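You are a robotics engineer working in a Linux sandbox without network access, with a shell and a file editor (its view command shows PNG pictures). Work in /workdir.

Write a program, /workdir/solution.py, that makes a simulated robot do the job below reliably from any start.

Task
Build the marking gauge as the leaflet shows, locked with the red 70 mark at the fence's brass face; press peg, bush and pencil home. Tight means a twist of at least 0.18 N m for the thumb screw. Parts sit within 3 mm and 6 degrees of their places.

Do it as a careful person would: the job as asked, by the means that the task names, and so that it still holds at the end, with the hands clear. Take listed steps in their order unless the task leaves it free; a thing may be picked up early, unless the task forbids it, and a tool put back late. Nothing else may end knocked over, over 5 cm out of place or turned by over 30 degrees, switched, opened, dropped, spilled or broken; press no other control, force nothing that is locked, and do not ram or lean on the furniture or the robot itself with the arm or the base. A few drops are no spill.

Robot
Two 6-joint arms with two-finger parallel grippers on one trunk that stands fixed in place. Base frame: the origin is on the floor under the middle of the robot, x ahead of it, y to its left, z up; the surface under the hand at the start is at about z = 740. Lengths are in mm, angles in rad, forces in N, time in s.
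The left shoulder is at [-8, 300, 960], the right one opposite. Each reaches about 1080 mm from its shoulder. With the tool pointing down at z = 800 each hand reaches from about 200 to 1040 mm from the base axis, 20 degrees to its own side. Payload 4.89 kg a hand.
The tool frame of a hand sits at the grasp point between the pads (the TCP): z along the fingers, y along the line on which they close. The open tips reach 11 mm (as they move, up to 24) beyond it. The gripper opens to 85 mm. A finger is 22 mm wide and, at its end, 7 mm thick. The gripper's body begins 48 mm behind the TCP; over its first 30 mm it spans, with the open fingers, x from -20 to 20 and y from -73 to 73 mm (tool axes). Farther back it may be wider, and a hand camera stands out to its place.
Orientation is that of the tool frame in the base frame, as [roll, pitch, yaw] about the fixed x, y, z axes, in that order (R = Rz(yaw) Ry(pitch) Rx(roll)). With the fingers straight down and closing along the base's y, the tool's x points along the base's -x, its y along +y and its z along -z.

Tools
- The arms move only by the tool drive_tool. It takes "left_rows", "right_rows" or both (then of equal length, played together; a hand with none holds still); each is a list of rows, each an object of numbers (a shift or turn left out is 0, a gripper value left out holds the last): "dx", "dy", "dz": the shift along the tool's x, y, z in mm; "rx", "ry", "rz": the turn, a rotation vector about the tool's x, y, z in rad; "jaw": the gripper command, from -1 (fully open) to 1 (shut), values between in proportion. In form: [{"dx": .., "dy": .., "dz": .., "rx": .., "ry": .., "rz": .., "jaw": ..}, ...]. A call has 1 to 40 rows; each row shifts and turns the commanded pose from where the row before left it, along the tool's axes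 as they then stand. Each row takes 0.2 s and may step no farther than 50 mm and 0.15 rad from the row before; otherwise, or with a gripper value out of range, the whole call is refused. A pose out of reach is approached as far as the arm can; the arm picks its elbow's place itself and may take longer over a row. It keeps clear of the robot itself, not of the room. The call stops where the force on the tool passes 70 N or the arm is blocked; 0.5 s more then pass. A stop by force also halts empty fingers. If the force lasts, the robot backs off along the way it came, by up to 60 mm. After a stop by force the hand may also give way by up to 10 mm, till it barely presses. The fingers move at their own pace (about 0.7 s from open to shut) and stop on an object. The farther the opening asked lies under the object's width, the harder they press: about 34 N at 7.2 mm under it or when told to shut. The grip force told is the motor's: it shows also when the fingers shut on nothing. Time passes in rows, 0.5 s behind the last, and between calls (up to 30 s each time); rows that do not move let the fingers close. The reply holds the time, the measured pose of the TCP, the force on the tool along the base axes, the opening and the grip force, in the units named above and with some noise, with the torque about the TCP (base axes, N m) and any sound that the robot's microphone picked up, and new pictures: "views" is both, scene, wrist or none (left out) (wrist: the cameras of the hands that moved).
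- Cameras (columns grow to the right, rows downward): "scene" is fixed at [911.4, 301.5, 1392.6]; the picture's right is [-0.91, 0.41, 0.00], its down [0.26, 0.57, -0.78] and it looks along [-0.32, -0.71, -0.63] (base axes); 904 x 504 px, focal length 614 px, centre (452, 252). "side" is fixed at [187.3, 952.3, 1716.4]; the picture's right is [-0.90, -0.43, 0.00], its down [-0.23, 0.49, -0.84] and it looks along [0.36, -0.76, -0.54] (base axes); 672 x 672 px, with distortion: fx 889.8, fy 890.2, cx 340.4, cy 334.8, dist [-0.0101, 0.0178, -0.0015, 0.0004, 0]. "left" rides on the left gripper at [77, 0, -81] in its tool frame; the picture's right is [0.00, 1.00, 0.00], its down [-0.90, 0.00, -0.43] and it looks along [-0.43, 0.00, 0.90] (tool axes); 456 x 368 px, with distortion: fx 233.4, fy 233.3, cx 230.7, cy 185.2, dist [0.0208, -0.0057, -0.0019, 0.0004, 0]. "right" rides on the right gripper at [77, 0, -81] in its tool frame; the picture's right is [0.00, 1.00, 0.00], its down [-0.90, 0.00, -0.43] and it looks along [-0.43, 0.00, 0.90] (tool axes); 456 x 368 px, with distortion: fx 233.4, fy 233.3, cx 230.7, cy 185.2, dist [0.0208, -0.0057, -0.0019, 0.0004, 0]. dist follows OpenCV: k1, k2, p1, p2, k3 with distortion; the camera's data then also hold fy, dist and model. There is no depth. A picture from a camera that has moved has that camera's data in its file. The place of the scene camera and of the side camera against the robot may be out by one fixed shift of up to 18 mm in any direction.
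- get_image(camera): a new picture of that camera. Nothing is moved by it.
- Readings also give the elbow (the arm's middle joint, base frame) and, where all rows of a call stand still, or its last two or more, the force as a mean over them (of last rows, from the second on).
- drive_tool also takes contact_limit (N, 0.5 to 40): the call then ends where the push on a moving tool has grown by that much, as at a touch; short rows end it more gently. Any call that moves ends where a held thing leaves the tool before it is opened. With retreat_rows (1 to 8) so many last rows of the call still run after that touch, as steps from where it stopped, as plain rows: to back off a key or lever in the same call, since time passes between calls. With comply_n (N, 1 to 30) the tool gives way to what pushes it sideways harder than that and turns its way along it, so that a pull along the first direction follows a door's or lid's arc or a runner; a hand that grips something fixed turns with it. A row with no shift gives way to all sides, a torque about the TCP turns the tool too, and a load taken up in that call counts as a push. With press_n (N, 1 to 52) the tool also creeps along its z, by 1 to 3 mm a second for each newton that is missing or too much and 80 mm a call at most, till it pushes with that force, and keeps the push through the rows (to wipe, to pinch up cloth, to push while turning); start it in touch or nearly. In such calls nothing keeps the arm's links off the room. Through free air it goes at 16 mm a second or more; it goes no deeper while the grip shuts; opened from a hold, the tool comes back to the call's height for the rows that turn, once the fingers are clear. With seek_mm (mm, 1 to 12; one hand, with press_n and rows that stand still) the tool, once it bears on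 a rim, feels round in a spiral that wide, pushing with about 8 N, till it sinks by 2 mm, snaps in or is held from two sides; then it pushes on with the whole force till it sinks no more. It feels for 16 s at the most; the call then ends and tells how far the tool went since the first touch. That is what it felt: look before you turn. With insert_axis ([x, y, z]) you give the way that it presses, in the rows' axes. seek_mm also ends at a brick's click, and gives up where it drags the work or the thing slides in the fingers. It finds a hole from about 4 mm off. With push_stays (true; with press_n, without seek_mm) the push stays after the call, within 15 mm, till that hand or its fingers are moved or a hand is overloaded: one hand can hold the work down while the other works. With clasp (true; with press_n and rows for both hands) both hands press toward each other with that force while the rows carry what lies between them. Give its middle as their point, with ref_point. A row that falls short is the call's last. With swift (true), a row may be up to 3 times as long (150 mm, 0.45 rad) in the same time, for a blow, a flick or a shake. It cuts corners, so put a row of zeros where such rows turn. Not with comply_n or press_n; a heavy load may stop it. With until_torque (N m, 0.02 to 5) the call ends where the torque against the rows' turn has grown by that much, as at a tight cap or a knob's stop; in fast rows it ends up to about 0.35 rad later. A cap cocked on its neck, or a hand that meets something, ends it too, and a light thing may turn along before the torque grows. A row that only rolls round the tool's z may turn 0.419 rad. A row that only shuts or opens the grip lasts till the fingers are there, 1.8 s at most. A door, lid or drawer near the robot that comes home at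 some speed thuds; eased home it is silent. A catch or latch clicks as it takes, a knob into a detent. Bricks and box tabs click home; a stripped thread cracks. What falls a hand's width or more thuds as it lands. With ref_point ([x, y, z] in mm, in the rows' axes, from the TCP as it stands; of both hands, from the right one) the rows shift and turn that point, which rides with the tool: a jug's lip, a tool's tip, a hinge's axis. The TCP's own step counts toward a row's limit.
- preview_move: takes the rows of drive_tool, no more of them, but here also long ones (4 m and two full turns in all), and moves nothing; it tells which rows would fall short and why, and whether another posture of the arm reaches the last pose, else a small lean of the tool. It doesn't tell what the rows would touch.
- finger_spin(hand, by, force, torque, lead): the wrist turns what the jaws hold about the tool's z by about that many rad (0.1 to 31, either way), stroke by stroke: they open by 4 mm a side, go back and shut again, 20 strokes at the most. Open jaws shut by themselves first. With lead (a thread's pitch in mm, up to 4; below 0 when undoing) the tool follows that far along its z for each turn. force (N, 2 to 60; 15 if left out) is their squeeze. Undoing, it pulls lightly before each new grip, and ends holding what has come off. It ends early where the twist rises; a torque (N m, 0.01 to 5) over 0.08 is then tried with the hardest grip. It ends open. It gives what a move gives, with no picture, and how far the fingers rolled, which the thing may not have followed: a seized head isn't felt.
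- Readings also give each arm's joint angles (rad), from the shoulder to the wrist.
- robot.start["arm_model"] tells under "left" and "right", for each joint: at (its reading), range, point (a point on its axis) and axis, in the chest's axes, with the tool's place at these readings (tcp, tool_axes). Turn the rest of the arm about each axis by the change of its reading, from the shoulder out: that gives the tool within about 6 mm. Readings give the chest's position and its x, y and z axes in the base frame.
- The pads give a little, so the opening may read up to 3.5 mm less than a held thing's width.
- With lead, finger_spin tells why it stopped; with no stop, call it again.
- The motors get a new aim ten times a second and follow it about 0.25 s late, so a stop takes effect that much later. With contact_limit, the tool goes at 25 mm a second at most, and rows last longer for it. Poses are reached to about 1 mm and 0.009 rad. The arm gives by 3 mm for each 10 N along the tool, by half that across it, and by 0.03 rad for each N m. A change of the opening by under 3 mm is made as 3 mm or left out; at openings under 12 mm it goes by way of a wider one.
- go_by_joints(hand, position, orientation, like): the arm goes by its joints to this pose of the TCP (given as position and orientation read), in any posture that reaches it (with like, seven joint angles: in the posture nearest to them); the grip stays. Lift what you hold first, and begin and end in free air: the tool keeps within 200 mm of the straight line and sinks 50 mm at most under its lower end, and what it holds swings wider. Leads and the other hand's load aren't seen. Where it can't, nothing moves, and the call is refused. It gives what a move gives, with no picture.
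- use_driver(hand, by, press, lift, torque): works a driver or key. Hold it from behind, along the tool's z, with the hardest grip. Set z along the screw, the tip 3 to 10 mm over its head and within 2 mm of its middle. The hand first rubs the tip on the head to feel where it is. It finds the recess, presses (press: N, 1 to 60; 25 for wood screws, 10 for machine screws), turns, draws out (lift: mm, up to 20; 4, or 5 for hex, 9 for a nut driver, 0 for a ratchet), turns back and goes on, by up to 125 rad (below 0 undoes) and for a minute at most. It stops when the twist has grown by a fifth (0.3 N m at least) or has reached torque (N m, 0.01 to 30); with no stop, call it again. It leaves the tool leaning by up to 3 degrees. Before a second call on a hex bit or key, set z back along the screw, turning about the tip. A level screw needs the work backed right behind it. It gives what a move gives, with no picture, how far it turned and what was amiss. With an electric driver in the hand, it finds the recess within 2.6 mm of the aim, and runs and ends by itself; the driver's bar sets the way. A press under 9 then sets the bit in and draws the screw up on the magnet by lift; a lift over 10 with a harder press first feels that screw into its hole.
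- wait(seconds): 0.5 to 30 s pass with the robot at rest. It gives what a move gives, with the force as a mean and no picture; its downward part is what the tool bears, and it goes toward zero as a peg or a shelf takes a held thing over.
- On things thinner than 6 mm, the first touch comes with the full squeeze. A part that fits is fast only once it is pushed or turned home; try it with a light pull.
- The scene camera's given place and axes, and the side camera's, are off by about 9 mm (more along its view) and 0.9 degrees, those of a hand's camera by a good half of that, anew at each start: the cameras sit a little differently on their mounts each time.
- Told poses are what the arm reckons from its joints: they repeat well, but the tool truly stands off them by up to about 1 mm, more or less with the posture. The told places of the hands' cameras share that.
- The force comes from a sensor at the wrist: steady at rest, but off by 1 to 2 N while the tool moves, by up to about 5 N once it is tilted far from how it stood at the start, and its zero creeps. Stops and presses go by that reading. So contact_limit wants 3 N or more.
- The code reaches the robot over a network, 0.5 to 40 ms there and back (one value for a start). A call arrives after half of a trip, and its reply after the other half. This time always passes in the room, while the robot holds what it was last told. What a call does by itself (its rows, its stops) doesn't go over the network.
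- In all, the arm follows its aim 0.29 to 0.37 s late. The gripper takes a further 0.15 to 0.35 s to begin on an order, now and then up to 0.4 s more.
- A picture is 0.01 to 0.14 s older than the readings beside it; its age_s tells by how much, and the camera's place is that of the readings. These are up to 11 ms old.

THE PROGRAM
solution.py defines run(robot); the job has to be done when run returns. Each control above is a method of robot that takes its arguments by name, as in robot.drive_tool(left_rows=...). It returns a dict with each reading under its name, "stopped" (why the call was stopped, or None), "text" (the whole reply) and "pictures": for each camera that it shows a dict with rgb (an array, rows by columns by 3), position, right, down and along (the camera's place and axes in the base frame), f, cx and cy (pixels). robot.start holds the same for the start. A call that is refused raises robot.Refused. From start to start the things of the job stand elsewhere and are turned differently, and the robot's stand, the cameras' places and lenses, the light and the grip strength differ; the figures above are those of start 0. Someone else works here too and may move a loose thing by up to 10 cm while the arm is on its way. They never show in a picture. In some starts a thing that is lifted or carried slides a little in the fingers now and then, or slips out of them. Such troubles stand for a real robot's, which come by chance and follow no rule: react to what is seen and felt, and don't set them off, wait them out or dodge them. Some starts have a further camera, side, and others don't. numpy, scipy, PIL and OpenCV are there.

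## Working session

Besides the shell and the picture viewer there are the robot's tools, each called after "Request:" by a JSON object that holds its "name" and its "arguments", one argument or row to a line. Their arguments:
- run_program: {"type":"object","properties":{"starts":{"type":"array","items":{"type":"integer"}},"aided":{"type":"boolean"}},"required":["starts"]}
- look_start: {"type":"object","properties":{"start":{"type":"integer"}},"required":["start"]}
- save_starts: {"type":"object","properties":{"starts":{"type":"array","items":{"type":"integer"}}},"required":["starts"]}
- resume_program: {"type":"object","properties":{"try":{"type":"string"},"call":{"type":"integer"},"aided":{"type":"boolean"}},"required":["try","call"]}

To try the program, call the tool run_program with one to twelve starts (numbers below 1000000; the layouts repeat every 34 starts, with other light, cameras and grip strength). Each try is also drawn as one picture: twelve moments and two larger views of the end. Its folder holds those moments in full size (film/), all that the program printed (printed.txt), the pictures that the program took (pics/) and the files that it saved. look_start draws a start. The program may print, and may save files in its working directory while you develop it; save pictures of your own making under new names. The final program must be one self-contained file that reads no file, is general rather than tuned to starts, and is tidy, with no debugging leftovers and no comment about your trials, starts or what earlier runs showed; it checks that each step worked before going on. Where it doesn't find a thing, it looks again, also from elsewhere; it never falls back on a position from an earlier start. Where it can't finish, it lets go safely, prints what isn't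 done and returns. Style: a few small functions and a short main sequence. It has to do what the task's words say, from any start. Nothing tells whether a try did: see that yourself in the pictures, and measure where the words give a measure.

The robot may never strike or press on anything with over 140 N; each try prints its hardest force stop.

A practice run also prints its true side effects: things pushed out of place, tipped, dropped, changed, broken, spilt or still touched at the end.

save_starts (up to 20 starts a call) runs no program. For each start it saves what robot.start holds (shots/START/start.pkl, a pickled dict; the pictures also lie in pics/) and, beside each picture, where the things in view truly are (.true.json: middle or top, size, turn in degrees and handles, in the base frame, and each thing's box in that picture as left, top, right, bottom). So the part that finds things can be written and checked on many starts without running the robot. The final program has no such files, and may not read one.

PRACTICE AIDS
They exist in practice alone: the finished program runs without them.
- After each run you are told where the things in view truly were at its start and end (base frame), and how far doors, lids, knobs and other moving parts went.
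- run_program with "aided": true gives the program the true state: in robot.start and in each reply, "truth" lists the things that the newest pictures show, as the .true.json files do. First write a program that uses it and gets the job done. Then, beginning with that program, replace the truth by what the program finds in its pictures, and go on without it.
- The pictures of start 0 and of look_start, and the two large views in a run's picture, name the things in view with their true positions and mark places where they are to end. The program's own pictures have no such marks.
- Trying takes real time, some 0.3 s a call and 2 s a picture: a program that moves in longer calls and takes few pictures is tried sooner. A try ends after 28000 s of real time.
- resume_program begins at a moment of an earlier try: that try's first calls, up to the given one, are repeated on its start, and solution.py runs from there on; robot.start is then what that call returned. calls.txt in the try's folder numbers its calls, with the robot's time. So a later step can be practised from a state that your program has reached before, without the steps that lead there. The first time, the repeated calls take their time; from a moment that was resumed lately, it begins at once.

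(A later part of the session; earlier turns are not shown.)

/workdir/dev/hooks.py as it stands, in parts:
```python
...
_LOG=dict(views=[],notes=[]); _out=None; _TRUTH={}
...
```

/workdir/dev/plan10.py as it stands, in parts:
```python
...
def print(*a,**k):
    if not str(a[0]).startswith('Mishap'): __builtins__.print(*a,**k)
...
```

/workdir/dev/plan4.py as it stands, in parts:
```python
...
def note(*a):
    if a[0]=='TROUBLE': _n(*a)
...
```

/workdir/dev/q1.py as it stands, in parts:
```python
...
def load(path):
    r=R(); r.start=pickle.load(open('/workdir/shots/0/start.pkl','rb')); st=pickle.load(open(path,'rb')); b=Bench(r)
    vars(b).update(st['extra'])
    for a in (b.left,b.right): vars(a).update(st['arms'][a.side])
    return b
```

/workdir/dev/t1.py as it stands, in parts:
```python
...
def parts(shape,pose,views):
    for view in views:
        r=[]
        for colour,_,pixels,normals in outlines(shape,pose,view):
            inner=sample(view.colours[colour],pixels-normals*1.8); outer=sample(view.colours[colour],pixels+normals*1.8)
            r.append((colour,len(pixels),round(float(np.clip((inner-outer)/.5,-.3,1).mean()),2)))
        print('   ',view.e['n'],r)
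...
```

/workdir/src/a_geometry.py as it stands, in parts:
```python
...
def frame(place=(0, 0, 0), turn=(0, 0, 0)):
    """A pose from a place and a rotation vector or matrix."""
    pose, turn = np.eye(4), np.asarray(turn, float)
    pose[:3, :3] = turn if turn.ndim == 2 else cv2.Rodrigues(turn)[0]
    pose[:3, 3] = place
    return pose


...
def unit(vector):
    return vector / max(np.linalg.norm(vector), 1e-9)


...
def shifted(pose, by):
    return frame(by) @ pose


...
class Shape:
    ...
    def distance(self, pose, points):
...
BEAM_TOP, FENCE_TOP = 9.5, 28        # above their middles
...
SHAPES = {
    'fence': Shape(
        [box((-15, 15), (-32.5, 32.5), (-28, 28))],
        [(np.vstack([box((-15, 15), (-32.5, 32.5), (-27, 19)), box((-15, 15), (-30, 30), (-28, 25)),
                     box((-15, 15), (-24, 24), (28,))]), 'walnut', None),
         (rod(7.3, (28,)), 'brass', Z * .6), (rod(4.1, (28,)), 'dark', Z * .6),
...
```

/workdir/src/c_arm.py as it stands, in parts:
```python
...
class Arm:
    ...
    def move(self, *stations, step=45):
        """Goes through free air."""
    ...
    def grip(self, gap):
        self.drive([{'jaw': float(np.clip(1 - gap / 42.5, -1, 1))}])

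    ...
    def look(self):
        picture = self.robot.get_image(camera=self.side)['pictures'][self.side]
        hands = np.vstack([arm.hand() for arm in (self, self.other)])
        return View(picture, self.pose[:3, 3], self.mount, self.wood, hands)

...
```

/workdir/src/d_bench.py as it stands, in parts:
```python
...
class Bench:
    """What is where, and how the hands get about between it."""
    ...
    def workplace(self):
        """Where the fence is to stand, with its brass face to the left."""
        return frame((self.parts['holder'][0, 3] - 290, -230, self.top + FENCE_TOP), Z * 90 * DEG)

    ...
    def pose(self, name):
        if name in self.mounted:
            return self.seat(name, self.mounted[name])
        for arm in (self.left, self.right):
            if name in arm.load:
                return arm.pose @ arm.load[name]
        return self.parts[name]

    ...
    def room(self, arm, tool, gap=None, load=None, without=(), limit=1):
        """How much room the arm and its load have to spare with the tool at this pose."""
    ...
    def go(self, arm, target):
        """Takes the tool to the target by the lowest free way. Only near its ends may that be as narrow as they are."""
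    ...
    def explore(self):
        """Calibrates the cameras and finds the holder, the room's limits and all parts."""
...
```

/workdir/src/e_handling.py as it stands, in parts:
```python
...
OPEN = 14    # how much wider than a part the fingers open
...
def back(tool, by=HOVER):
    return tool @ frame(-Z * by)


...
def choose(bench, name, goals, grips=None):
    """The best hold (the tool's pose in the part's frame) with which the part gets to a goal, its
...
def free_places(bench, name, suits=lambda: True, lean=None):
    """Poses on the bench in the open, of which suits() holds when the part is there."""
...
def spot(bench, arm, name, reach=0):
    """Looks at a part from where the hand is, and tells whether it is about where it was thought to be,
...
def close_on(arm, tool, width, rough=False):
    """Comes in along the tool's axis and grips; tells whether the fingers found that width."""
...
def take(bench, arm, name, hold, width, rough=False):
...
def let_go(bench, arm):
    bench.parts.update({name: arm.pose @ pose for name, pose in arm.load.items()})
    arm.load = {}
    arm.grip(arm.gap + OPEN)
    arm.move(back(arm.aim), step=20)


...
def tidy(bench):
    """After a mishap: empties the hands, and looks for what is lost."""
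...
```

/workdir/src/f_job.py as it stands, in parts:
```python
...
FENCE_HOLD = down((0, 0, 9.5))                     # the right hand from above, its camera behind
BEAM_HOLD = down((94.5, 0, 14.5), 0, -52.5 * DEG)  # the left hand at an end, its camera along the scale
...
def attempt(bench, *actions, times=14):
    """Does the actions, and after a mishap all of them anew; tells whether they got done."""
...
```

View /tmp/a.png

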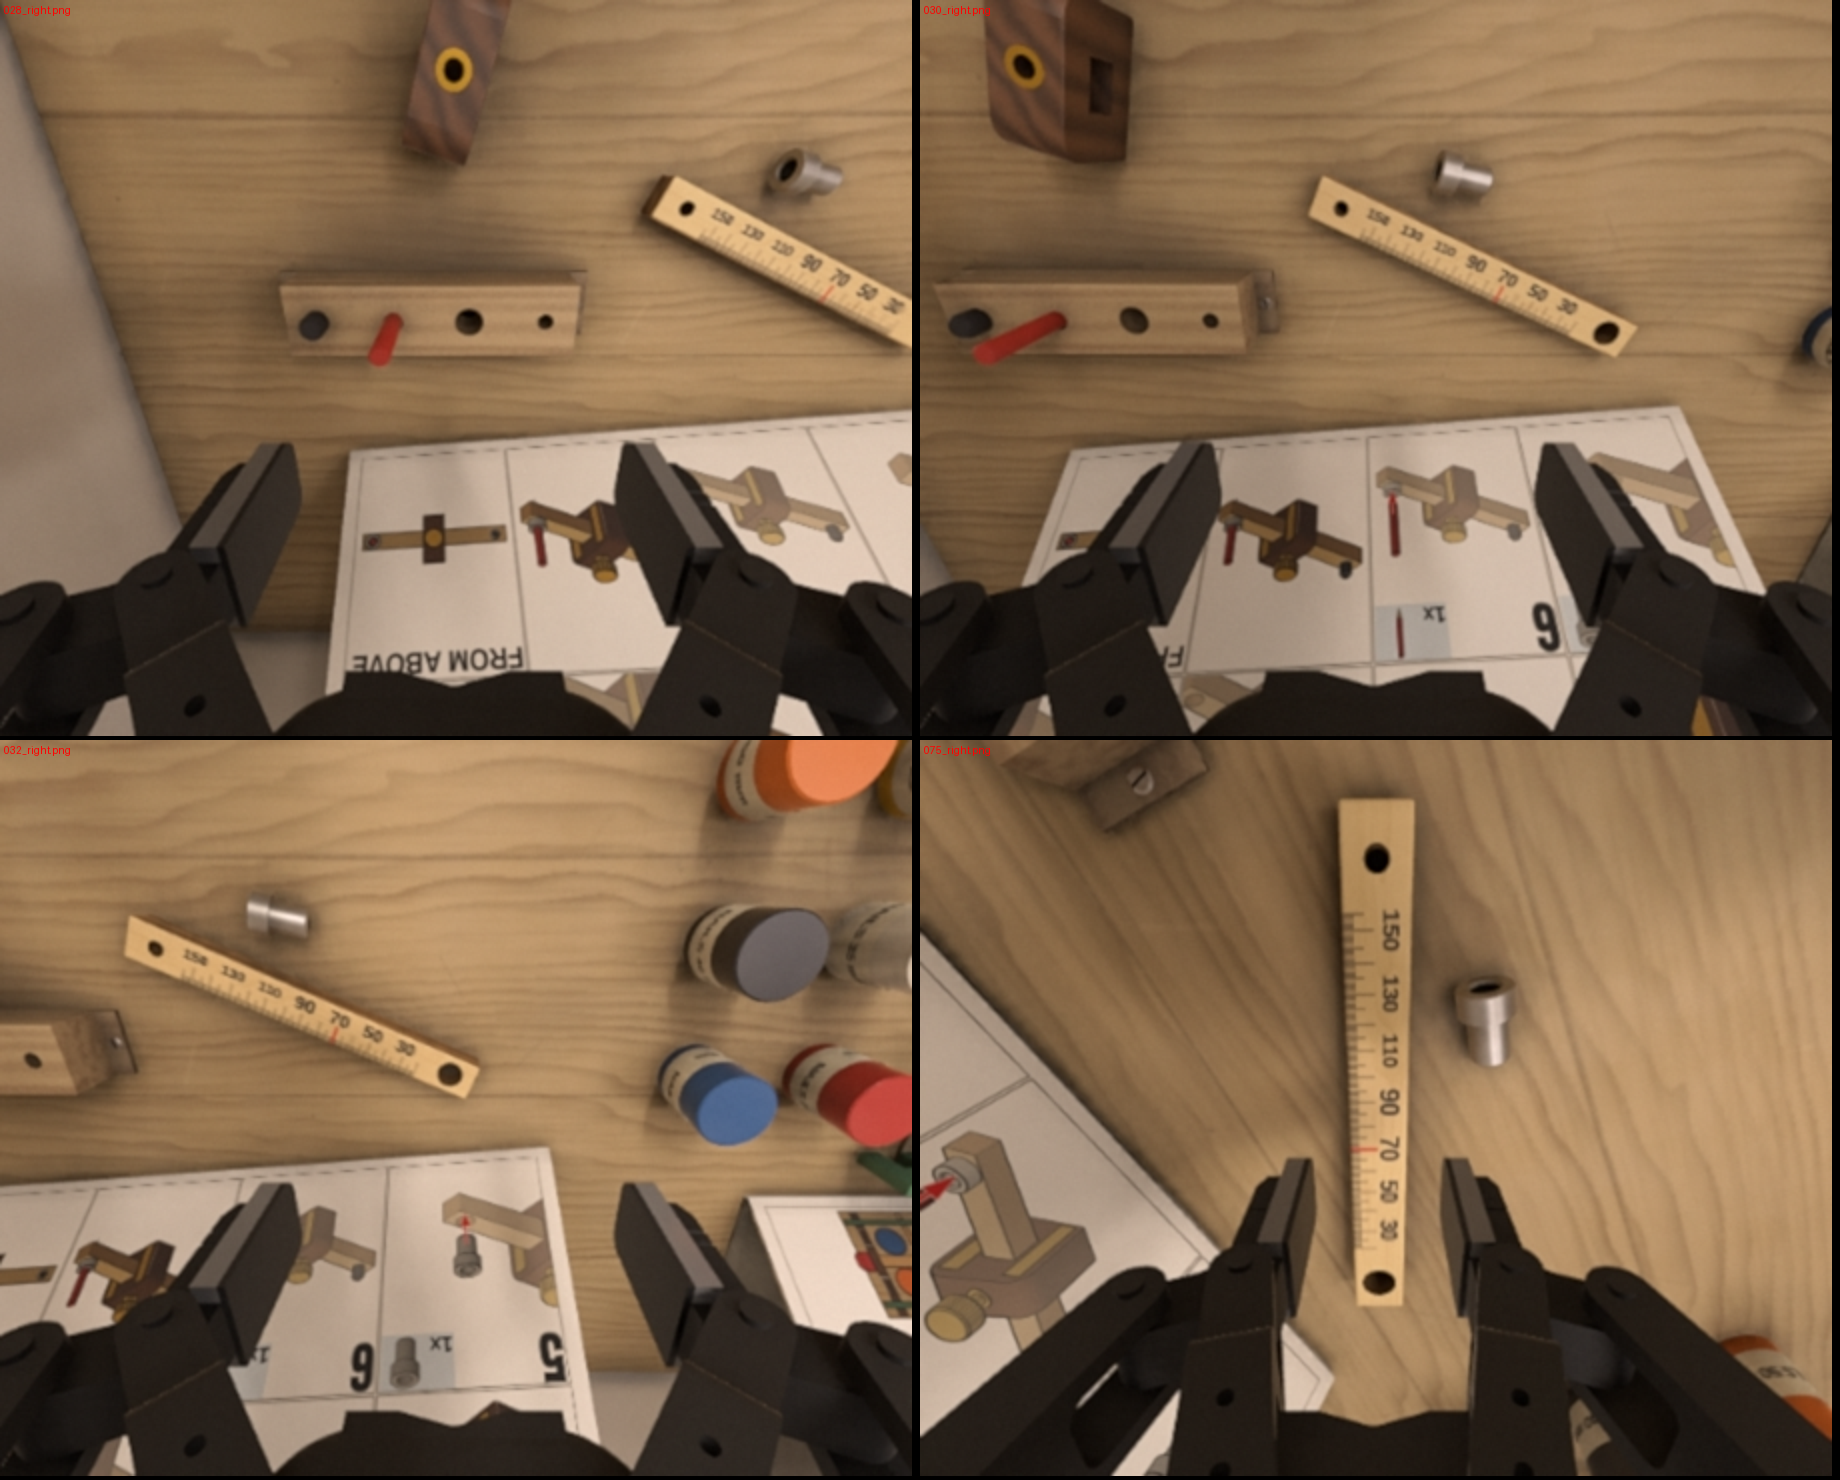

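```bash
cd /workdir && python3 -c "
from PIL import Image
ims=[Image.open('runs/054_start222/film/'+f).convert('RGB') for f in ('02_61s.png','03_106s.png','04_133s.png','05_188s.png')]
w,h=ims[0].size; print(w,h)
S=Image.new('RGB',(2*w,2*h))
for k,im in enumerate(ims): S.paste(im,(k%2*w,k//2*h))
S.save('/tmp/a.png')"; sed -n 44,100p runs/054_start222/calls.txt | tr '\n' ';'; python3 -c "
import json
for n in ('075_right','094_right','127_left'):
    print(n, json.load(open('runs/054_start222/pics/'+n+'.json')))"; cat src/c_arm.py
```

```text
640 400
44 65.9 s get_image;45 67.1 s drive_tool;46 67.2 s get_image;47 70.0 s drive_tool;48 70.0 s get_image;49 71.7 s drive_tool;50 71.7 s get_image;51 73.6 s drive_tool;52 73.6 s get_image;53 76.7 s drive_tool;54 76.7 s get_image;55 79.5 s drive_tool;56 79.6 s get_image;57 86.5 s drive_tool;58 100.7 s drive_tool;59 103.6 s drive_tool;60 103.6 s get_image;61 104.7 s drive_tool;62 106.3 s drive_tool;63 107.3 s drive_tool;64 108.3 s drive_tool;65 109.4 s drive_tool;66 110.8 s drive_tool;67 112.0 s drive_tool;68 119.4 s drive_tool;69 122.1 s drive_tool;70 123.3 s drive_tool;71 125.0 s drive_tool;72 126.5 s drive_tool;73 133.2 s drive_tool;74 133.2 s get_image;75 134.3 s drive_tool;76 135.3 s drive_tool;77 137.1 s drive_tool;78 138.1 s drive_tool;79 139.9 s drive_tool;80 141.1 s drive_tool;81 150.0 s drive_tool;82 151.4 s drive_tool;83 152.4 s drive_tool;84 153.7 s drive_tool;85 155.3 s drive_tool;86 156.7 s drive_tool;87 157.7 s drive_tool;88 157.8 s get_image;89 158.8 s drive_tool;90 159.8 s drive_tool;91 160.8 s drive_tool;92 161.9 s drive_tool;93 162.9 s drive_tool;94 164.5 s drive_tool;95 165.5 s drive_tool;96 166.5 s drive_tool;97 167.6 s drive_tool;98 168.6 s drive_tool;99 170.6 s drive_tool;100 172.2 s drive_tool;075_right {'position':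 [683.0, -395.7, 910.2], 'right': [-0.9091, 0.4165, 0.0033], 'down': [0.3777, 0.8209, 0.4284], 'along': [0.1758, 0.3907, -0.9035], 'f': 233.4, 'cx': 230.7, 'cy': 185.2, 'fy': 233.3, 'dist': [0.0208, -0.0057, -0.0019, 0.0004, 0], 'model': 'radial', 'age_s': 0.12}
094_right {'position': [643.3, -451.6, 926.0], 'right': [0.9582, -0.2862, -0.0036], 'down': [-0.2568, -0.8656, 0.4298], 'along': [-0.1261, -0.4109, -0.9029], 'f': 233.4, 'cx': 230.7, 'cy': 185.2, 'fy': 233.3, 'dist': [0.0208, -0.0057, -0.0019, 0.0004, 0], 'model': 'radial', 'age_s': 0.132}
127_left {'position': [446.0, 69.9, 912.4], 'right': [-1.0, 0.0002, 0.0015], 'down': [-0.0005, 0.8894, -0.4571], 'along': [-0.0013, -0.4571, -0.8894], 'f': 233.4, 'cx': 230.7, 'cy': 185.2, 'fy': 233.3, 'dist': [0.0208, -0.0057, -0.0019, 0.0004, 0], 'model': 'radial', 'age_s': 0.13}


# ---------------------------------------------------------------- the arms

def tip(gap):
    """How far the fingertips reach beyond the TCP."""
    return np.sqrt(55.5 ** 2 - (gap / 2 - 6.3) ** 2) - 31.4


def balls(xs, ys, zs, radius):
    points = box(xs, ys, zs)
    return np.c_[points, np.full(len(points), radius)]


@functools.cache
def hand_balls(gap):
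    """The hand as balls (x, y, z, radius) in the tool frame."""
    inner, end = gap / 2, tip(gap)
    knuckle, joint = np.array([inner + 19, end - 53]), np.array([51 + gap * .1, -62 - gap * .25])
    finger = np.vstack([
        balls(np.linspace(-7.5, 7.5, 4), [inner + 3.5], end - np.linspace(3.5, 36, 7), 3.7),
        balls(np.linspace(-5, 5, 3), [inner + 7], end - np.linspace(11, 41, 6), 5.7),
        balls((-9, 0, 9), [inner + 6], [end - 49], 8), balls((-9, 9), [inner * .6 + 7], [end * .6 - 60], 10),
        *(balls((-8, 8), [y], [z], 12) for y, z in np.linspace(knuckle, joint, 4))])
    return np.vstack([finger, finger * (1, -1, 1, 1), balls([0], (-18, 0, 18), (-66, -80), 20),
                      balls([0], [0], np.arange(-112, -245, -26), 43), balls([-42], (-8, 8), (-88, -108), 17),
                      balls([80], [0], [-94], 22), balls([52], [0], [-108], 12)])


class Arm:
    UPPER, FORE, WRIST, HAND = 425, 392, 100, 242   # link lengths; HAND: from the wrist to the TCP
    SPIN = 2.95                                     # range of the last joint, less a margin

    def __init__(self, robot, side):
        self.robot, self.side = robot, side
        self.base = np.add(robot.start['chest position'], robot.start['arm_model'][side]['point'][0])
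        self.inward = 1 if side == 'right' else -1
        self.read(robot.start)
        self.aim, self.wood, self.top = self.pose, None, 740.
        self.load = {}   # the parts in the hand, with their poses in the tool frame
        self.other, self.snapped = None, False
        picture = robot.start['pictures'][side]
        self.mount = frame(np.array([picture['right'], picture['down'], picture['along']])
                           @ (picture['position'] - self.pose[:3, 3]))

    def read(self, reply):
        self.pose = frame(reply[self.side + '_position'],
                          Rotation.from_euler('xyz', reply[self.side + '_orientation']).as_matrix())
        self.gap = reply[self.side + '_finger_gap']
        self.force = np.array(reply[self.side + '_force'])
        self.torque = np.array(reply[self.side + '_wrist_torque'])
        return reply

    def wrist(self, place, along):
        """The wrist's middle, the way its link points and the normal of the arm's plane."""
        middle = place - self.HAND * along
        out = middle - self.base
        turn = heading(out) - self.inward * np.arcsin(134 / max(np.hypot(*out[:2]), 135))
        normal = np.array([-np.sin(turn), np.cos(turn), 0])
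        return middle, unit(np.cross(along, normal)), normal * self.inward

    def spin(self, tool):
        link = self.wrist(tool[:3, 3], tool[:3, 2])[1]
        return np.arctan2(link @ tool[:3, 1], -link @ tool[:3, 0])

    def links(self, tool):
        """The arm as balls when the tool is at this pose, and the share of its range that this takes."""
        middle, link, normal = self.wrist(tool[:3, 3], tool[:3, 2])
        end, shoulder = middle - self.WRIST * link, self.base + 134 * normal
        span = np.linalg.norm(end - shoulder)
        strain = max(215 / span, span / 808, abs(self.spin(tool)) / self.SPIN, abs(tool[:3, 2] @ normal) / .9)
        way, part = unit(end - shoulder), (self.UPPER ** 2 - self.FORE ** 2 + span ** 2) / (2 * span)
        elbow = shoulder + part * way + np.sqrt(max(self.UPPER ** 2 - part ** 2, 0)) * unit(Z - way[2] * way)
        tubes = [(middle + 20 * link, end, 45, 4), (end + 15 * normal, end - 147 * normal, 47, 5),
                 (end - 127 * normal, elbow - 127 * normal, 45, 6), (elbow, elbow - 135 * normal, 62, 3)]
        return np.array([(*(a + (b - a) * i / (n - 1)), radius) for a, b, radius, n in tubes for i in range(n)]), strain

    def hand(self, tool=None, gap=None):
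        body = hand_balls(round(self.gap if gap is None else gap))
        return np.c_[carry(self.pose if tool is None else tool, body[:, :3]), body[:, 3]]

    def line(self, start, end, step=45, turn=.13):
        """Poses on the way from start to end; the last joint turns evenly and so stays in its range."""
        first, last, tilt = self.spin(start), self.spin(end), swing(start[:3, 2], end[:3, 2])
        if np.linalg.norm(rotvec(inv(start) @ end)) < .3:
            last = first + (last - first + np.pi) % (2 * np.pi) - np.pi
        count = max(1, int(np.ceil(np.linalg.norm(end[:3, 3] - start[:3, 3]) / step)),
                    int(np.ceil(abs(last - first) / turn)))
        while True:
            poses = [start]
            for share in np.arange(1, count) / count:
                place = start[:3, 3] + share * (end[:3, 3] - start[:3, 3])
                along = frame(turn=tilt * share)[:3, :3] @ start[:3, 2]
                link = self.wrist(place, along)[1]
                poses.append(frame(place, np.array([-link, np.cross(link, along), along]).T)
                             @ frame(turn=Z * (first + share * (last - first))))
            poses.append(end)
            if all(np.trace(a[:3, :3].T @ b[:3, :3]) > 1 + 2 * np.cos(turn * 1.05) for a, b in zip(poses, poses[1:])):
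                return poses[1:]
            count += 1 + count // 6

    def drive(self, rows, **options):
        """Plays rows and tells why they were stopped, if they were."""
        reply = self.robot.drive_tool(**{self.side + '_rows': rows}, **options)
        stopped = self.other.read(self.read(reply))['stopped']
        self.snapped |= 'heard: snap' in reply['text']
        if stopped:
            self.aim, self.other.aim = self.pose, self.other.pose
        if self.load and (self.gap < 3 or 'left the tool' in (stopped or '')):
            self.gap = 0
            raise Trouble(f'the {[*self.load][0]} has slipped out of the fingers')
        return stopped

    def follow(self, poses, **options):
        steps = [inv(a) @ b for a, b in zip([self.aim] + poses, poses)]
        rows = [dict(zip(('dx', 'dy', 'dz', 'rx', 'ry', 'rz'), np.r_[step[:3, 3], rotvec(step)].round(6).tolist()))
                for step in steps]
        self.aim = poses[-1]
        for first in range(0, len(rows), 40):
            if stopped := self.drive(rows[first:first + 40], **options):
                return stopped

    def move(self, *stations, step=45):
        """Goes through free air."""
        poses = [self.aim]
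        for station in stations:
            poses += self.line(poses[-1], station, step) + [station]
        stopped = self.follow(poses[1:])
        if stopped or np.linalg.norm(self.pose[:3, 3] - self.aim[:3, 3]) > 12:
            self.aim = self.pose
            raise Trouble(f'the {self.side} arm did not get through: {stopped or "it fell short"}')

    def settle(self, target, point=(0, 0, 0), within=.5):
        """Corrects the pose till a point of the tool is where it should be."""
        for _ in range(4):
            miss, twist = carry(target, point) - carry(self.pose, point), rotvec(target @ inv(self.pose))
            if np.linalg.norm(miss) < within and np.linalg.norm(twist) < .009:
                break
            twist *= np.linalg.norm(twist) > .007
            self.move(shifted(turned(self.aim, twist, carry(self.aim, point)), miss))
        self.aim = target

    def feel(self, target, force=5, step=3):
        """Goes gently towards the target, and tells whether it touched something on the way."""
        return bool(self.follow(self.line(self.aim, target, step), contact_limit=force))

    def seek(self, way):
        """Bearing lightly on a rim, feels round for the hole."""
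        self.drive([{}] * 3, press_n=8, seek_mm=4, insert_axis=(way @ self.pose[:3, :3]).tolist())
        self.aim = self.pose

    def twist(self, by, step=.4, **options):
        """Turns about the tool's axis, and tells whether that was stopped."""
        count = int(abs(by) / step) + 1
        return bool(self.follow([self.aim @ frame(turn=Z * by * (i + 1) / count) for i in range(count)], **options))

    def grip(self, gap):
        self.drive([{'jaw': float(np.clip(1 - gap / 42.5, -1, 1))}])

    def ease(self):
        """Opens the fingers for a moment, so that what they hold comes to stand on its own."""
        self.grip(self.gap + 8)
        self.grip(0)

    def look(self):
        picture = self.robot.get_image(camera=self.side)['pictures'][self.side]
        hands = np.vstack([arm.hand() for arm in (self, self.other)])
        return View(picture, self.pose[:3, 3], self.mount, self.wood, hands)

    def calibrate(self, x, y, yaw):
        """Finds the camera's true mount and the bench's height from views of the bench around x, y."""
        views = []
        for height, turn, pitch in ((200, -70, 0), (200, 70, 0), (130, 70, 0), (130, 0, 28), (130, 0, 0),
                                    (130, 0, -32), (130, -70, 0), (200, 0, 0)):
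            self.move(down((x, y, self.top + height), yaw + turn * DEG, pitch * DEG))
            views.append(self.look())
        self.mount, self.top = fit_mount(views, self.mount, (x - 180, x + 180), (y - 200, y + 200), self.top)
        self.wood = np.median([view.wood for view in views], 0)
        return views
```

View /tmp/a.png

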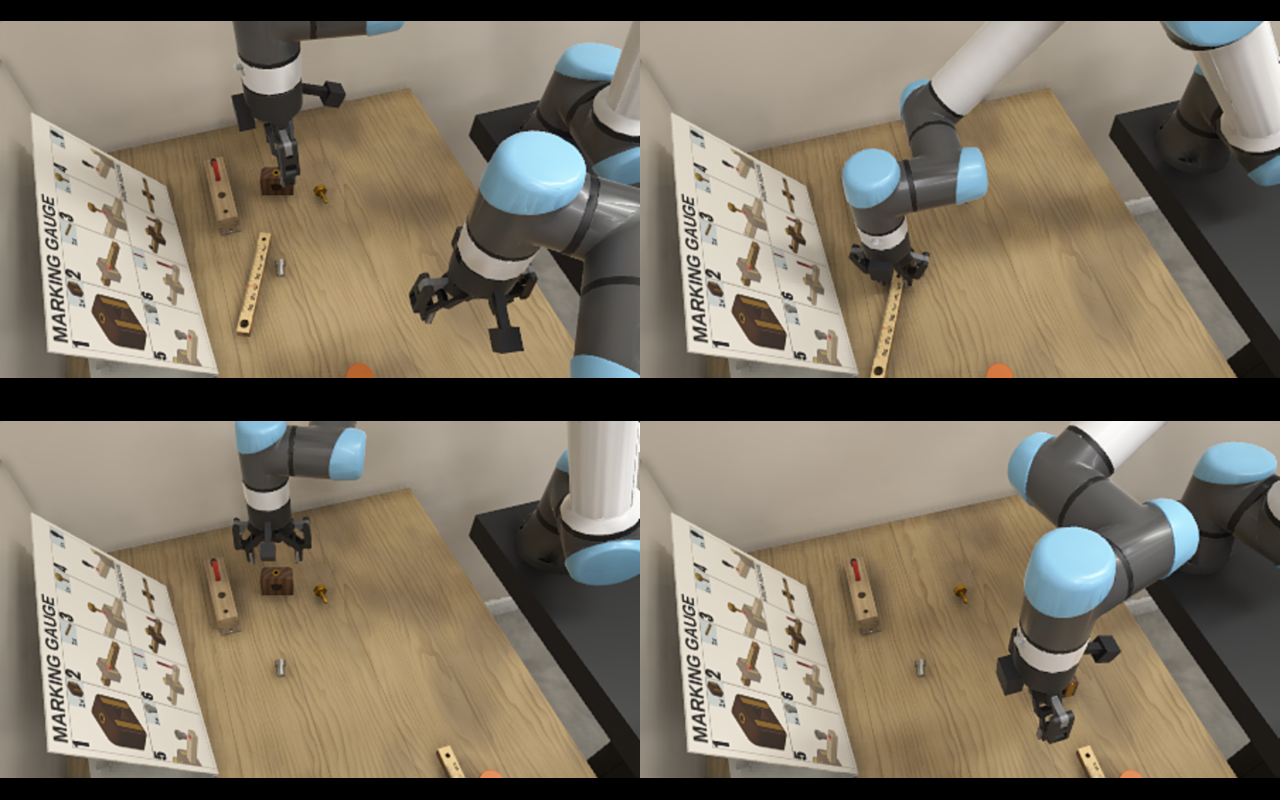

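```bash
cd /workdir && cat src/a_geometry.py; cat dev/build.sh; ls dev; cat dev/xslide.py; cat dev/ed.py
```

```text
"""Builds the marking gauge: fence, beam, thumb screw, stop peg, bush and pencil.

Lengths are in mm. Poses are 4 x 4 matrices in the robot's base frame. Everything is found with
the hand cameras, which are first calibrated on the grain of the bench.
"""
import functools
import itertools

import cv2
import numpy as np
from scipy.optimize import least_squares
from scipy.spatial import cKDTree
from scipy.spatial.distance import cdist
from scipy.spatial.transform import Rotation

X, Y, Z = np.eye(3)
DEG = np.pi / 180


class Trouble(Exception):
    """A step did not work; the state has to be looked at anew."""


# ---------------------------------------------------------------- geometry

def frame(place=(0, 0, 0), turn=(0, 0, 0)):
    """A pose from a place and a rotation vector or matrix."""
    pose, turn = np.eye(4), np.asarray(turn, float)
    pose[:3, :3] = turn if turn.ndim == 2 else cv2.Rodrigues(turn)[0]
    pose[:3, 3] = place
    return pose


def inv(pose):
    return np.linalg.inv(pose)


def carry(pose, points):
    return np.asarray(points, float) @ pose[:3, :3].T + pose[:3, 3]


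def unit(vector):
    return vector / max(np.linalg.norm(vector), 1e-9)


def rotvec(matrix):
    return Rotation.from_matrix(matrix[:3, :3]).as_rotvec()


def angle(a, b):
    return float(np.arccos(np.clip(unit(a) @ unit(b), -1, 1)))


def heading(vector):
    return float(np.arctan2(vector[1], vector[0]))


def shifted(pose, by):
    return frame(by) @ pose


def turned(pose, turn, about):
    """The pose turned by a rotation vector about a point."""
    return frame(about, turn) @ frame(-np.asarray(about, float)) @ pose


def swing(a, b):
    """The shortest turn that takes direction a to b."""
    return unit(np.cross(a, b)) * angle(a, b)


def down(place=(0, 0, 0), yaw=0, pitch=0):
    """A tool pose that closes level. At yaw 0 its camera is on the robot's side; with a positive
    pitch the fingers point away from the camera's side."""
    return frame(place, Z * yaw) @ frame(turn=Y * (np.pi - pitch))


def box(xs, ys, zs):
    return np.array(list(itertools.product(xs, ys, zs)), float)


def rod(radius, zs, x=0, y=0):
    around = np.linspace(0, 2 * np.pi, 24, endpoint=False)
    return np.array([(x + radius * np.cos(a), y + radius * np.sin(a), z) for z in zs for a in around])


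HALF_TURN = frame(turn=Z * np.pi)


# ---------------------------------------------------------------- the parts

class Shape:
    """solids: convex bodies. marks: (outline, colour, side it is seen from or None); the shorter that
    side's vector, the more squarely it has to be faced. seeds: (colour, point, area in mm2) of a patch by which
    the part is first spotted, and the stances in which it then may rest, before any turn about the vertical.
    grips: (point, closing axis or None for any radial one, width)."""

    def __init__(self, solids, marks, seeds, grips=()):
        self.solids, self.marks, self.seeds, self.grips = solids, marks, seeds, grips
        self.points = np.vstack(solids)
        self.round = len(solids[0]) > 8
        self.bounds = [(solid.min(0), solid.max(0)) for solid in solids]
        steps = [[np.linspace(a, b, 2 + int((b - a) / 12)) for a, b in zip(*bound)] for bound in self.bounds]
        self.skin = np.vstack([rod(xs[-1], zs)[::3] if self.round else box(xs, ys, zs) for xs, ys, zs in steps])

    def distance(self, pose, points):
        local, found = (points - pose[:3, 3]) @ pose[:3, :3], []
        for low, high in self.bounds:
            over = np.maximum(low - local, local - high)
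            if self.round:
                over[:, :2] = np.c_[np.hypot(local[:, 0], local[:, 1]) - high[0], over[:, 2] * 0 - 99]
            found.append(np.linalg.norm(np.maximum(over, 0), axis=1) + np.minimum(over.max(1), 0))
        return np.min(found, 0)


def leaning(*degrees, axis=Y):
    return [frame(turn=axis * lean * DEG) for lean in degrees]


def turned_shape(rods, colour, stances, grips, marks=()):
    """A round part: z runs from its tip to its head, and its origin is where it seats."""
    solids = [rod(radius, zs) for radius, zs in rods]
    area = sum(2 * radius * (zs[1] - zs[0]) for radius, zs in rods)
    middle = sum(radius * (zs[1] ** 2 - zs[0] ** 2) for radius, zs in rods) / area
    marks = [(solid, colour, None) for solid in solids] + list(marks)
    return Shape(solids, marks, [(colour, Z * middle, area, stances)], grips)


HOLES = {'peg': 0, 'pencil': 42, 'bush': 84, 'screw': 126}   # along the holder
HOLDER_HEIGHT = 36
BEAM_HOLE, MARK, FACE = 85, 15, 15   # along the beam from its middle; brass face from the fence's
BEAM_TOP, FENCE_TOP = 9.5, 28        # above their middles
SEATS = {'fence': (0, 0, .8), 'screw': (0, 0, 37.5), 'peg': (-BEAM_HOLE, 0, BEAM_TOP),
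         'bush': (BEAM_HOLE, 0, BEAM_TOP), 'pencil': (BEAM_HOLE, 0, 11)}   # in the beam's frame
LOOSE = {'screw': 4}                 # how high over its seat a part stands that is only set in

SHAPES = {
    'fence': Shape(
        [box((-15, 15), (-32.5, 32.5), (-28, 28))],
        [(np.vstack([box((-15, 15), (-32.5, 32.5), (-27, 19)), box((-15, 15), (-30, 30), (-28, 25)),
                     box((-15, 15), (-24, 24), (28,))]), 'walnut', None),
         (rod(7.3, (28,)), 'brass', Z * .6), (rod(4.1, (28,)), 'dark', Z * .6),
         (box((-15,), (-11.3, 11.3), (-10.6, 9)), 'dark', -X / 4),
         (box((15,), (15, 27), (-25, 22)), 'brass', X), (box((15,), (-27, -15), (-25, 22)), 'brass', X)],
        [('walnut', (0, 0, 0), 2800, leaning(0, 90))],
        [((0, 0, 10), Y, 65), ((0, 0, 19), X, 30), ((0, 20, 10), X, 30), ((0, -20, 10), X, 30)]),
    'beam': Shape(
        [box((-100, 100), (-11, 11), (-BEAM_TOP, BEAM_TOP))],
        [mark for side in (1, -1) for mark in (
            (box((-100, 100), (-11, 11), [BEAM_TOP * side]), 'pale', Z * side * .4),
            (rod(7.5, [BEAM_TOP * side], BEAM_HOLE), 'dark', Z * side),
            (rod(4, [BEAM_TOP * side], -BEAM_HOLE), 'dark', Z * side),
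            (box((-100, 100), [11 * side], (-BEAM_TOP, BEAM_TOP)), 'beech', Y * side / 4))],
        [('dark', (BEAM_HOLE, 0, BEAM_TOP), 180, leaning(0)), ('walnut', (0, 0, 0), 4400, leaning(90, axis=X))],
        [((x, 0, 0), *across) for across in ((Y, 22), (Z, 19)) for x in (0, 30, -30, 60, -60, 85, -85)]),
    'holder': Shape(
        [box((-20, 20), (-18, 144), (-HOLDER_HEIGHT, 0)), box((-16, 16), (-35, 161), (-HOLDER_HEIGHT, -33))],
        [(box((-20, 20), (-18, 144), (0,)), 'pale', Z),
         (rod(7, (0, 14)), 'black', None), (rod(5, (0, 52), 0, HOLES['pencil']), 'red', None),
         (rod(8, (0,), 0, HOLES['bush']), 'dark', Z), (rod(4.4, (0,), 0, HOLES['screw']), 'dark', Z)],
        [('dark', (0, HOLES['bush'], 0), 200, leaning(0))]),
    'screw': turned_shape([(13, (0, 12)), (3.7, (-28, 0))], 'brass', leaning(90, 71.6, 180, 0),
                          [((0, 0, 6), None, 26), ((0, 0, -8), Z, 40), ((0, 0, -17), None, 7.5)]),
    'bush': turned_shape([(10.3, (0, 11)), (7.5, (-18, 0))], 'steel', leaning(80.4, 180, 0),
                         [((0, 0, 5.5), None, 21), ((0, 0, -3.5), Z, 29), ((0, 0, -14), None, 15)],
                         [(rod(5.4, (11,)), 'dark', Z), (rod(3, (-18,)), 'dark', -Z)]),
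    'peg': turned_shape([(7, (0, 14)), (4, (-16, 0))], 'black', leaning(90, 180, 0),
                        [((0, 0, 9), None, 14), ((0, 0, -1), Z, 30), ((0, 0, -10), None, 8)]),
    'pencil': Shape(
        [rod(5, (-32, 52))],
        [(rod(5, (-11, 52)), 'red', None), (np.vstack([rod(5, (-11,)), rod(1.3, (-27,))]), 'pale', None),
         (rod(1.2, (-27, -32)), 'dark', None)],
        [('red', Z * 20, 630, leaning(90))], [((0, 0, 42), None, 10), ((0, 0, 20), None, 10)]),
}
#!/bin/bash
# usage: build.sh [extra main file]   (with hooks)
cd /workdir; cat src/*.py $1 dev/hooks.py > solution.py; python3 -c "import ast;ast.parse(open('solution.py').read())"
b0.py
b1.py
b2.py
build.sh
cal0.py
common.py
d1.py
d2.py
e1.py
e2.py
e3.py
ed.py
fake.py
final.py
h1.py
hooks.py
lib0.py
m1.py
map.py
mont.py
n.sh
p.py
p1.py
plan.py
plan10.py
plan2.py
plan3.py
plan4.py
plan5.py
plan6.py
plan7.py
plan8.py
plan9.py
q1.py
q2.py
q3.py
res.py
rs.py
s1.py
s2.py
s3.py
s4.py
s5.py
st.py
t1.py
t2.py
t3.py
t4.py
t5.py
t6.py
t7.py
v.py
x1.py
x10.py
x11.py
x12.py
x2.py
x3.py
x4.py
x5.py
x6.py
x7.py
x8.py
x9.py
x_survey.py
xdrop.py
xhead.py
xslide.py
xtumble.py
xtumble2.py


# ---- injected in-hand slides (practice only): the program's belief is moved instead of the part
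import random as _rnd
_pick=pick_up; _budget={}
def pick_up(bench,name,*a,**k):
    goal=_pick(bench,name,*a,**k); arm=bench.right
    if not _budget: _rnd.seed(int(abs(bench.top*1e4))); _budget.update(screw=1,peg=1,bush=1,pencil=1,fence=1,beam=1)
    if _budget[name] and _rnd.random()<.8:
        _budget[name]-=1
        by=arm.pose[:3,:3].T@Z*_rnd.uniform(2,8)+X*_rnd.uniform(-2,2); by[1]=0; turn=_rnd.uniform(-1,1)*(10 if SHAPES[name].round else 3)*DEG
        arm.load[name]=frame(by,Y*turn)@arm.load[name]; note('DROP slide',name,by,turn/DEG)
    return goal
def sub(path, old, new):
    s=open(path).read(); assert s.count(old)==1, (path, s.count(old), old); open(path,'w').write(s.replace(old,new))
def between(path, a, b, new):
    s=open(path).read(); i=s.index(a); j=s.index(b,i) if b else len(s); open(path,'w').write(s[:i]+new+s[j:])
A,B,C,D,E,F=['/workdir/src/'+n for n in 'a_geometry.py b_vision.py c_arm.py d_bench.py e_handling.py f_job.py'.split()]
```

```bash
cd /workdir && cat dev/hooks.py | head -70; cat dev/final.py; cat dev/n.sh
```

```text
# ---- development hooks
import pickle as _pk, sys as _sys, time as _time, traceback as _tb
_LOG=dict(views=[],notes=[]); _out=None; _TRUTH={}
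def note(*a):
    np.set_printoptions(precision=1,suppress=True,linewidth=200)
    print(f'[{_W.n} t{_W.clock:.0f}]',*a,file=_out); _out.flush()
def desc(name,T):
    if T is None: return 'None'
    s=SHAPES[name]; mid=(s.points.min(0)+s.points.max(0))/2 if name!='holder' else np.zeros(3)
    yaw=heading(-T[:3,2]) if s.round else heading(T[:3,0])
    return f'{np.round(carry(T,mid),1)} yaw {yaw/DEG:.1f} tilt {angle(T[:3,2],Z)/DEG:.1f}'
class _W:
    n=0; clock=0; last=None
    def __init__(s,r): s._r=r; s.start=r.start; s.Refused=r.Refused
    def __getattr__(s,k):
        def f(**kw):
            r=getattr(s._r,k)(**kw); _W.n+=1
            if 'clock' in r: _W.clock=r['clock']; _W.last=r
            if 'truth' in r: _TRUTH.update({t['name']:t for t in (r['truth']['things'] if isinstance(r['truth'],dict) else r['truth'])})
            known=('clock','left_','right_','chest','left joints','right joints','taken')
            extra=[l for l in r['text'].split('\n') if l.strip() and not l.startswith(known)]
            opts={a:(np.round(b,2).tolist() if isinstance(b,list) else b) for a,b in kw.items() if not a.endswith('rows') and a!='camera'}
            if extra or (opts and k!='get_image'):
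                h='left' if 'left_rows' in kw or kw.get('hand')=='left' else 'right'
                note('   ',k,h,opts,r.get(h+'_position'),'F',r.get(h+'_force'),'M',r.get(h+'_wrist_torque'),'gap',r.get(h+'_finger_gap'),' | '.join(extra).replace('the force on the tool changed by as much as was asked; the commanded pose now lies on the row\'s line, as far along as the tool got','TOUCH')[:900])
            return r
        return f
_look=Arm.look
def _looked(self):
    init=View.__init__
    def spy(v,picture,tcp,mount,wood=None,hands=()):
        _LOG['views'].append(dict(n=_W.n,side=self.side,picture=picture,tcp=tcp,mount=mount,wood=wood,hands=np.array(hands,np.float32),top=self.top,tool=self.pose,gap=self.gap,truth=dict(_TRUTH))); v.n=_W.n
        init(v,picture,tcp,mount,wood,hands)
    View.__init__=spy
    try: return _look(self)
    finally: View.__init__=init
Arm.look=_looked
_run=run
def run(robot):
    global _out
    _out=open('notes.txt','w'); t=_time.time()
    try: _run(_W(robot))
    except Exception:
        note(_tb.format_exc()); print('CRASH',_tb.format_exc()[-300:])
    finally:
        note('real',_time.time()-t); _pk.dump(_LOG,open('log.pkl','wb'))
def save_state(bench,name):
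    st=dict(parts=bench.parts,planes=bench.planes,clutter=bench.clutter,top=bench.top,extra={k:v for k,v in vars(bench).items() if k not in ('robot','left','right')},arms={a.side:{k:v for k,v in vars(a).items() if k not in ('robot','other')} for a in (bench.left,bench.right)})
    _pk.dump(st,open(name+'.state','wb')); note('STATE',name,'saved at call',_W.n)
def load_state(robot,path):
    st=_pk.load(open(path,'rb')); full=_pk.load(open('/workdir/shots/0/start.pkl','rb'))
    keep=robot.start; robot.start=full; bench=Bench(robot); robot.start=keep
    vars(bench).update(st['extra'])
    for a in (bench.left,bench.right): vars(a).update(st['arms'][a.side])
    return bench
def truth(*names):
    for n in names:
        t=_TRUTH.get(dict(fence='gauge fence',beam='gauge beam',screw='thumb screw',bush='pencil bush',peg='stop peg',pencil='pencil stub')[n])
        if t: note('   TRUE',n,t['centre'],t['yaw'],t['tilt'],{k:v for k,v in t.items() if k not in ('name','centre','yaw','tilt','size','box')})
import glob,re,ast
out=[]
for l in ''.join(open(f).read() for f in sorted(glob.glob('/workdir/src/*.py'))).split('\n'):
    s=l.strip()
    if s.startswith(('note(','truth(','save_state(')) or "note('over hole'" in s: continue
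    out.append(l)
t='\n'.join(out); ast.parse(t)
assert not re.search(r'\b(note|truth|desc|save_state)\(',t)
open('/workdir/solution.py','w').write(t)
for i,l in enumerate(out):
    if len(l)>120: print(i+1,len(l),l.strip())
print(len(out),'lines')
#!/bin/bash
# n.sh run from to : compact notes
awk -v a=${2:-0} -v b=${3:-99999} '{n=substr($1,2)+0; if ($0 !~ /^\[/ || (n>=a && n<=b)) print}' runs/$1/notes.txt | grep -v "until_torque': 0.1}.*gap [0-9.]* $" | grep -v "contact_limit': 8}.*gap [0-9.]* $" | grep -v "STATE\|  mark \|\] twist" | sed -e "s/ {'foot_top_z.*//; s/; the commanded pose is now the measured one//; s/drive_tool //; s/\.0\b//g; s/  */ /g; s/ M \[[^]]*\]//; s/'contact_limit'/cl/; s/ t[0-9]*\]/]/; s/\(\.[0-9][0-9]\)[0-9]*/\1/g" | cut -c1-${W:-200}
```

```bash
cd /workdir && cat > dev/xgrip.py <<'EOF'


# ---- experiment: views from the grip, with the hand on and off its mark
def _try(bench, arm, name, hold, width, offsets):
    arm.grip(width + OPEN)
    bench.go(arm, back(bench.parts[name] @ hold))
    if not spot(bench, arm, name):
        bench.lost.add(name); tidy(bench); return
    tool0 = bench.parts[name] @ hold
    way = unit(np.cross(tool0[:3, 1], Z))
    for by in offsets:
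        tool = shifted(tool0, way * by)
        if SHAPES[name].distance(bench.parts[name], tool[:3, 3][None] - Z * 6)[0] > 5: continue
        if not all(bench.room(arm, back(tool, b), width + OPEN, {}) > 0 for b in (0, 30, 60)): continue
        bench.go(arm, back(tool))
        if close_on(arm, tool, width):
            arm.look()
            _LOG.setdefault('cases', []).append(dict(i=len(_LOG['views']) - 1, side=arm.side, name=name, by=by, believed=shifted(bench.parts[name], way * by), covers=[(n, bench.pose(n)) for n in bench.parts if n != name]))
            arm.grip(width + OPEN); arm.move(back(arm.aim))

def run(robot):
    bench = Bench(robot)
    bench.explore()
    work = bench.workplace()
    goals = {'fence': work, 'beam': work @ frame((140, 0, BEAM_TOP - FENCE_TOP))}
    for name, offs in (('beam', (0, 0, 25, -25, 55, -55, 88, -88)), ('fence', (0, 0, 20, -20))):
        try:
            chosen = choose(bench, name, [goals[name]]) or choose(bench, name, free_places(bench, name))
            if chosen: _try(bench, bench.right, name, *chosen[:2], offs)
            if name == 'fence':
                chosen = choose(bench, name, [bench.parts[name]], SHAPES[name].grips[1:2])
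                if chosen: _try(bench, bench.right, name, *chosen[:2], (0, 25, -25))
        except Trouble as t: note('TROUBLE', t)
    attempt(bench, tidy, lay_out)
    take(bench, bench.right, 'fence', FENCE_HOLD, 65)
    bench.right.look(); _LOG['cases'].append(dict(i=len(_LOG['views']) - 1, side='right', name='fence', by=0, believed=bench.parts['fence'], covers=[]))
    _try(bench, bench.left, 'beam', BEAM_HOLD, 22, (0, 25, -25, 45, -45))
    let_go(bench, bench.right)
EOF
dev/build.sh dev/xgrip.py
```

```text
(no output)
```

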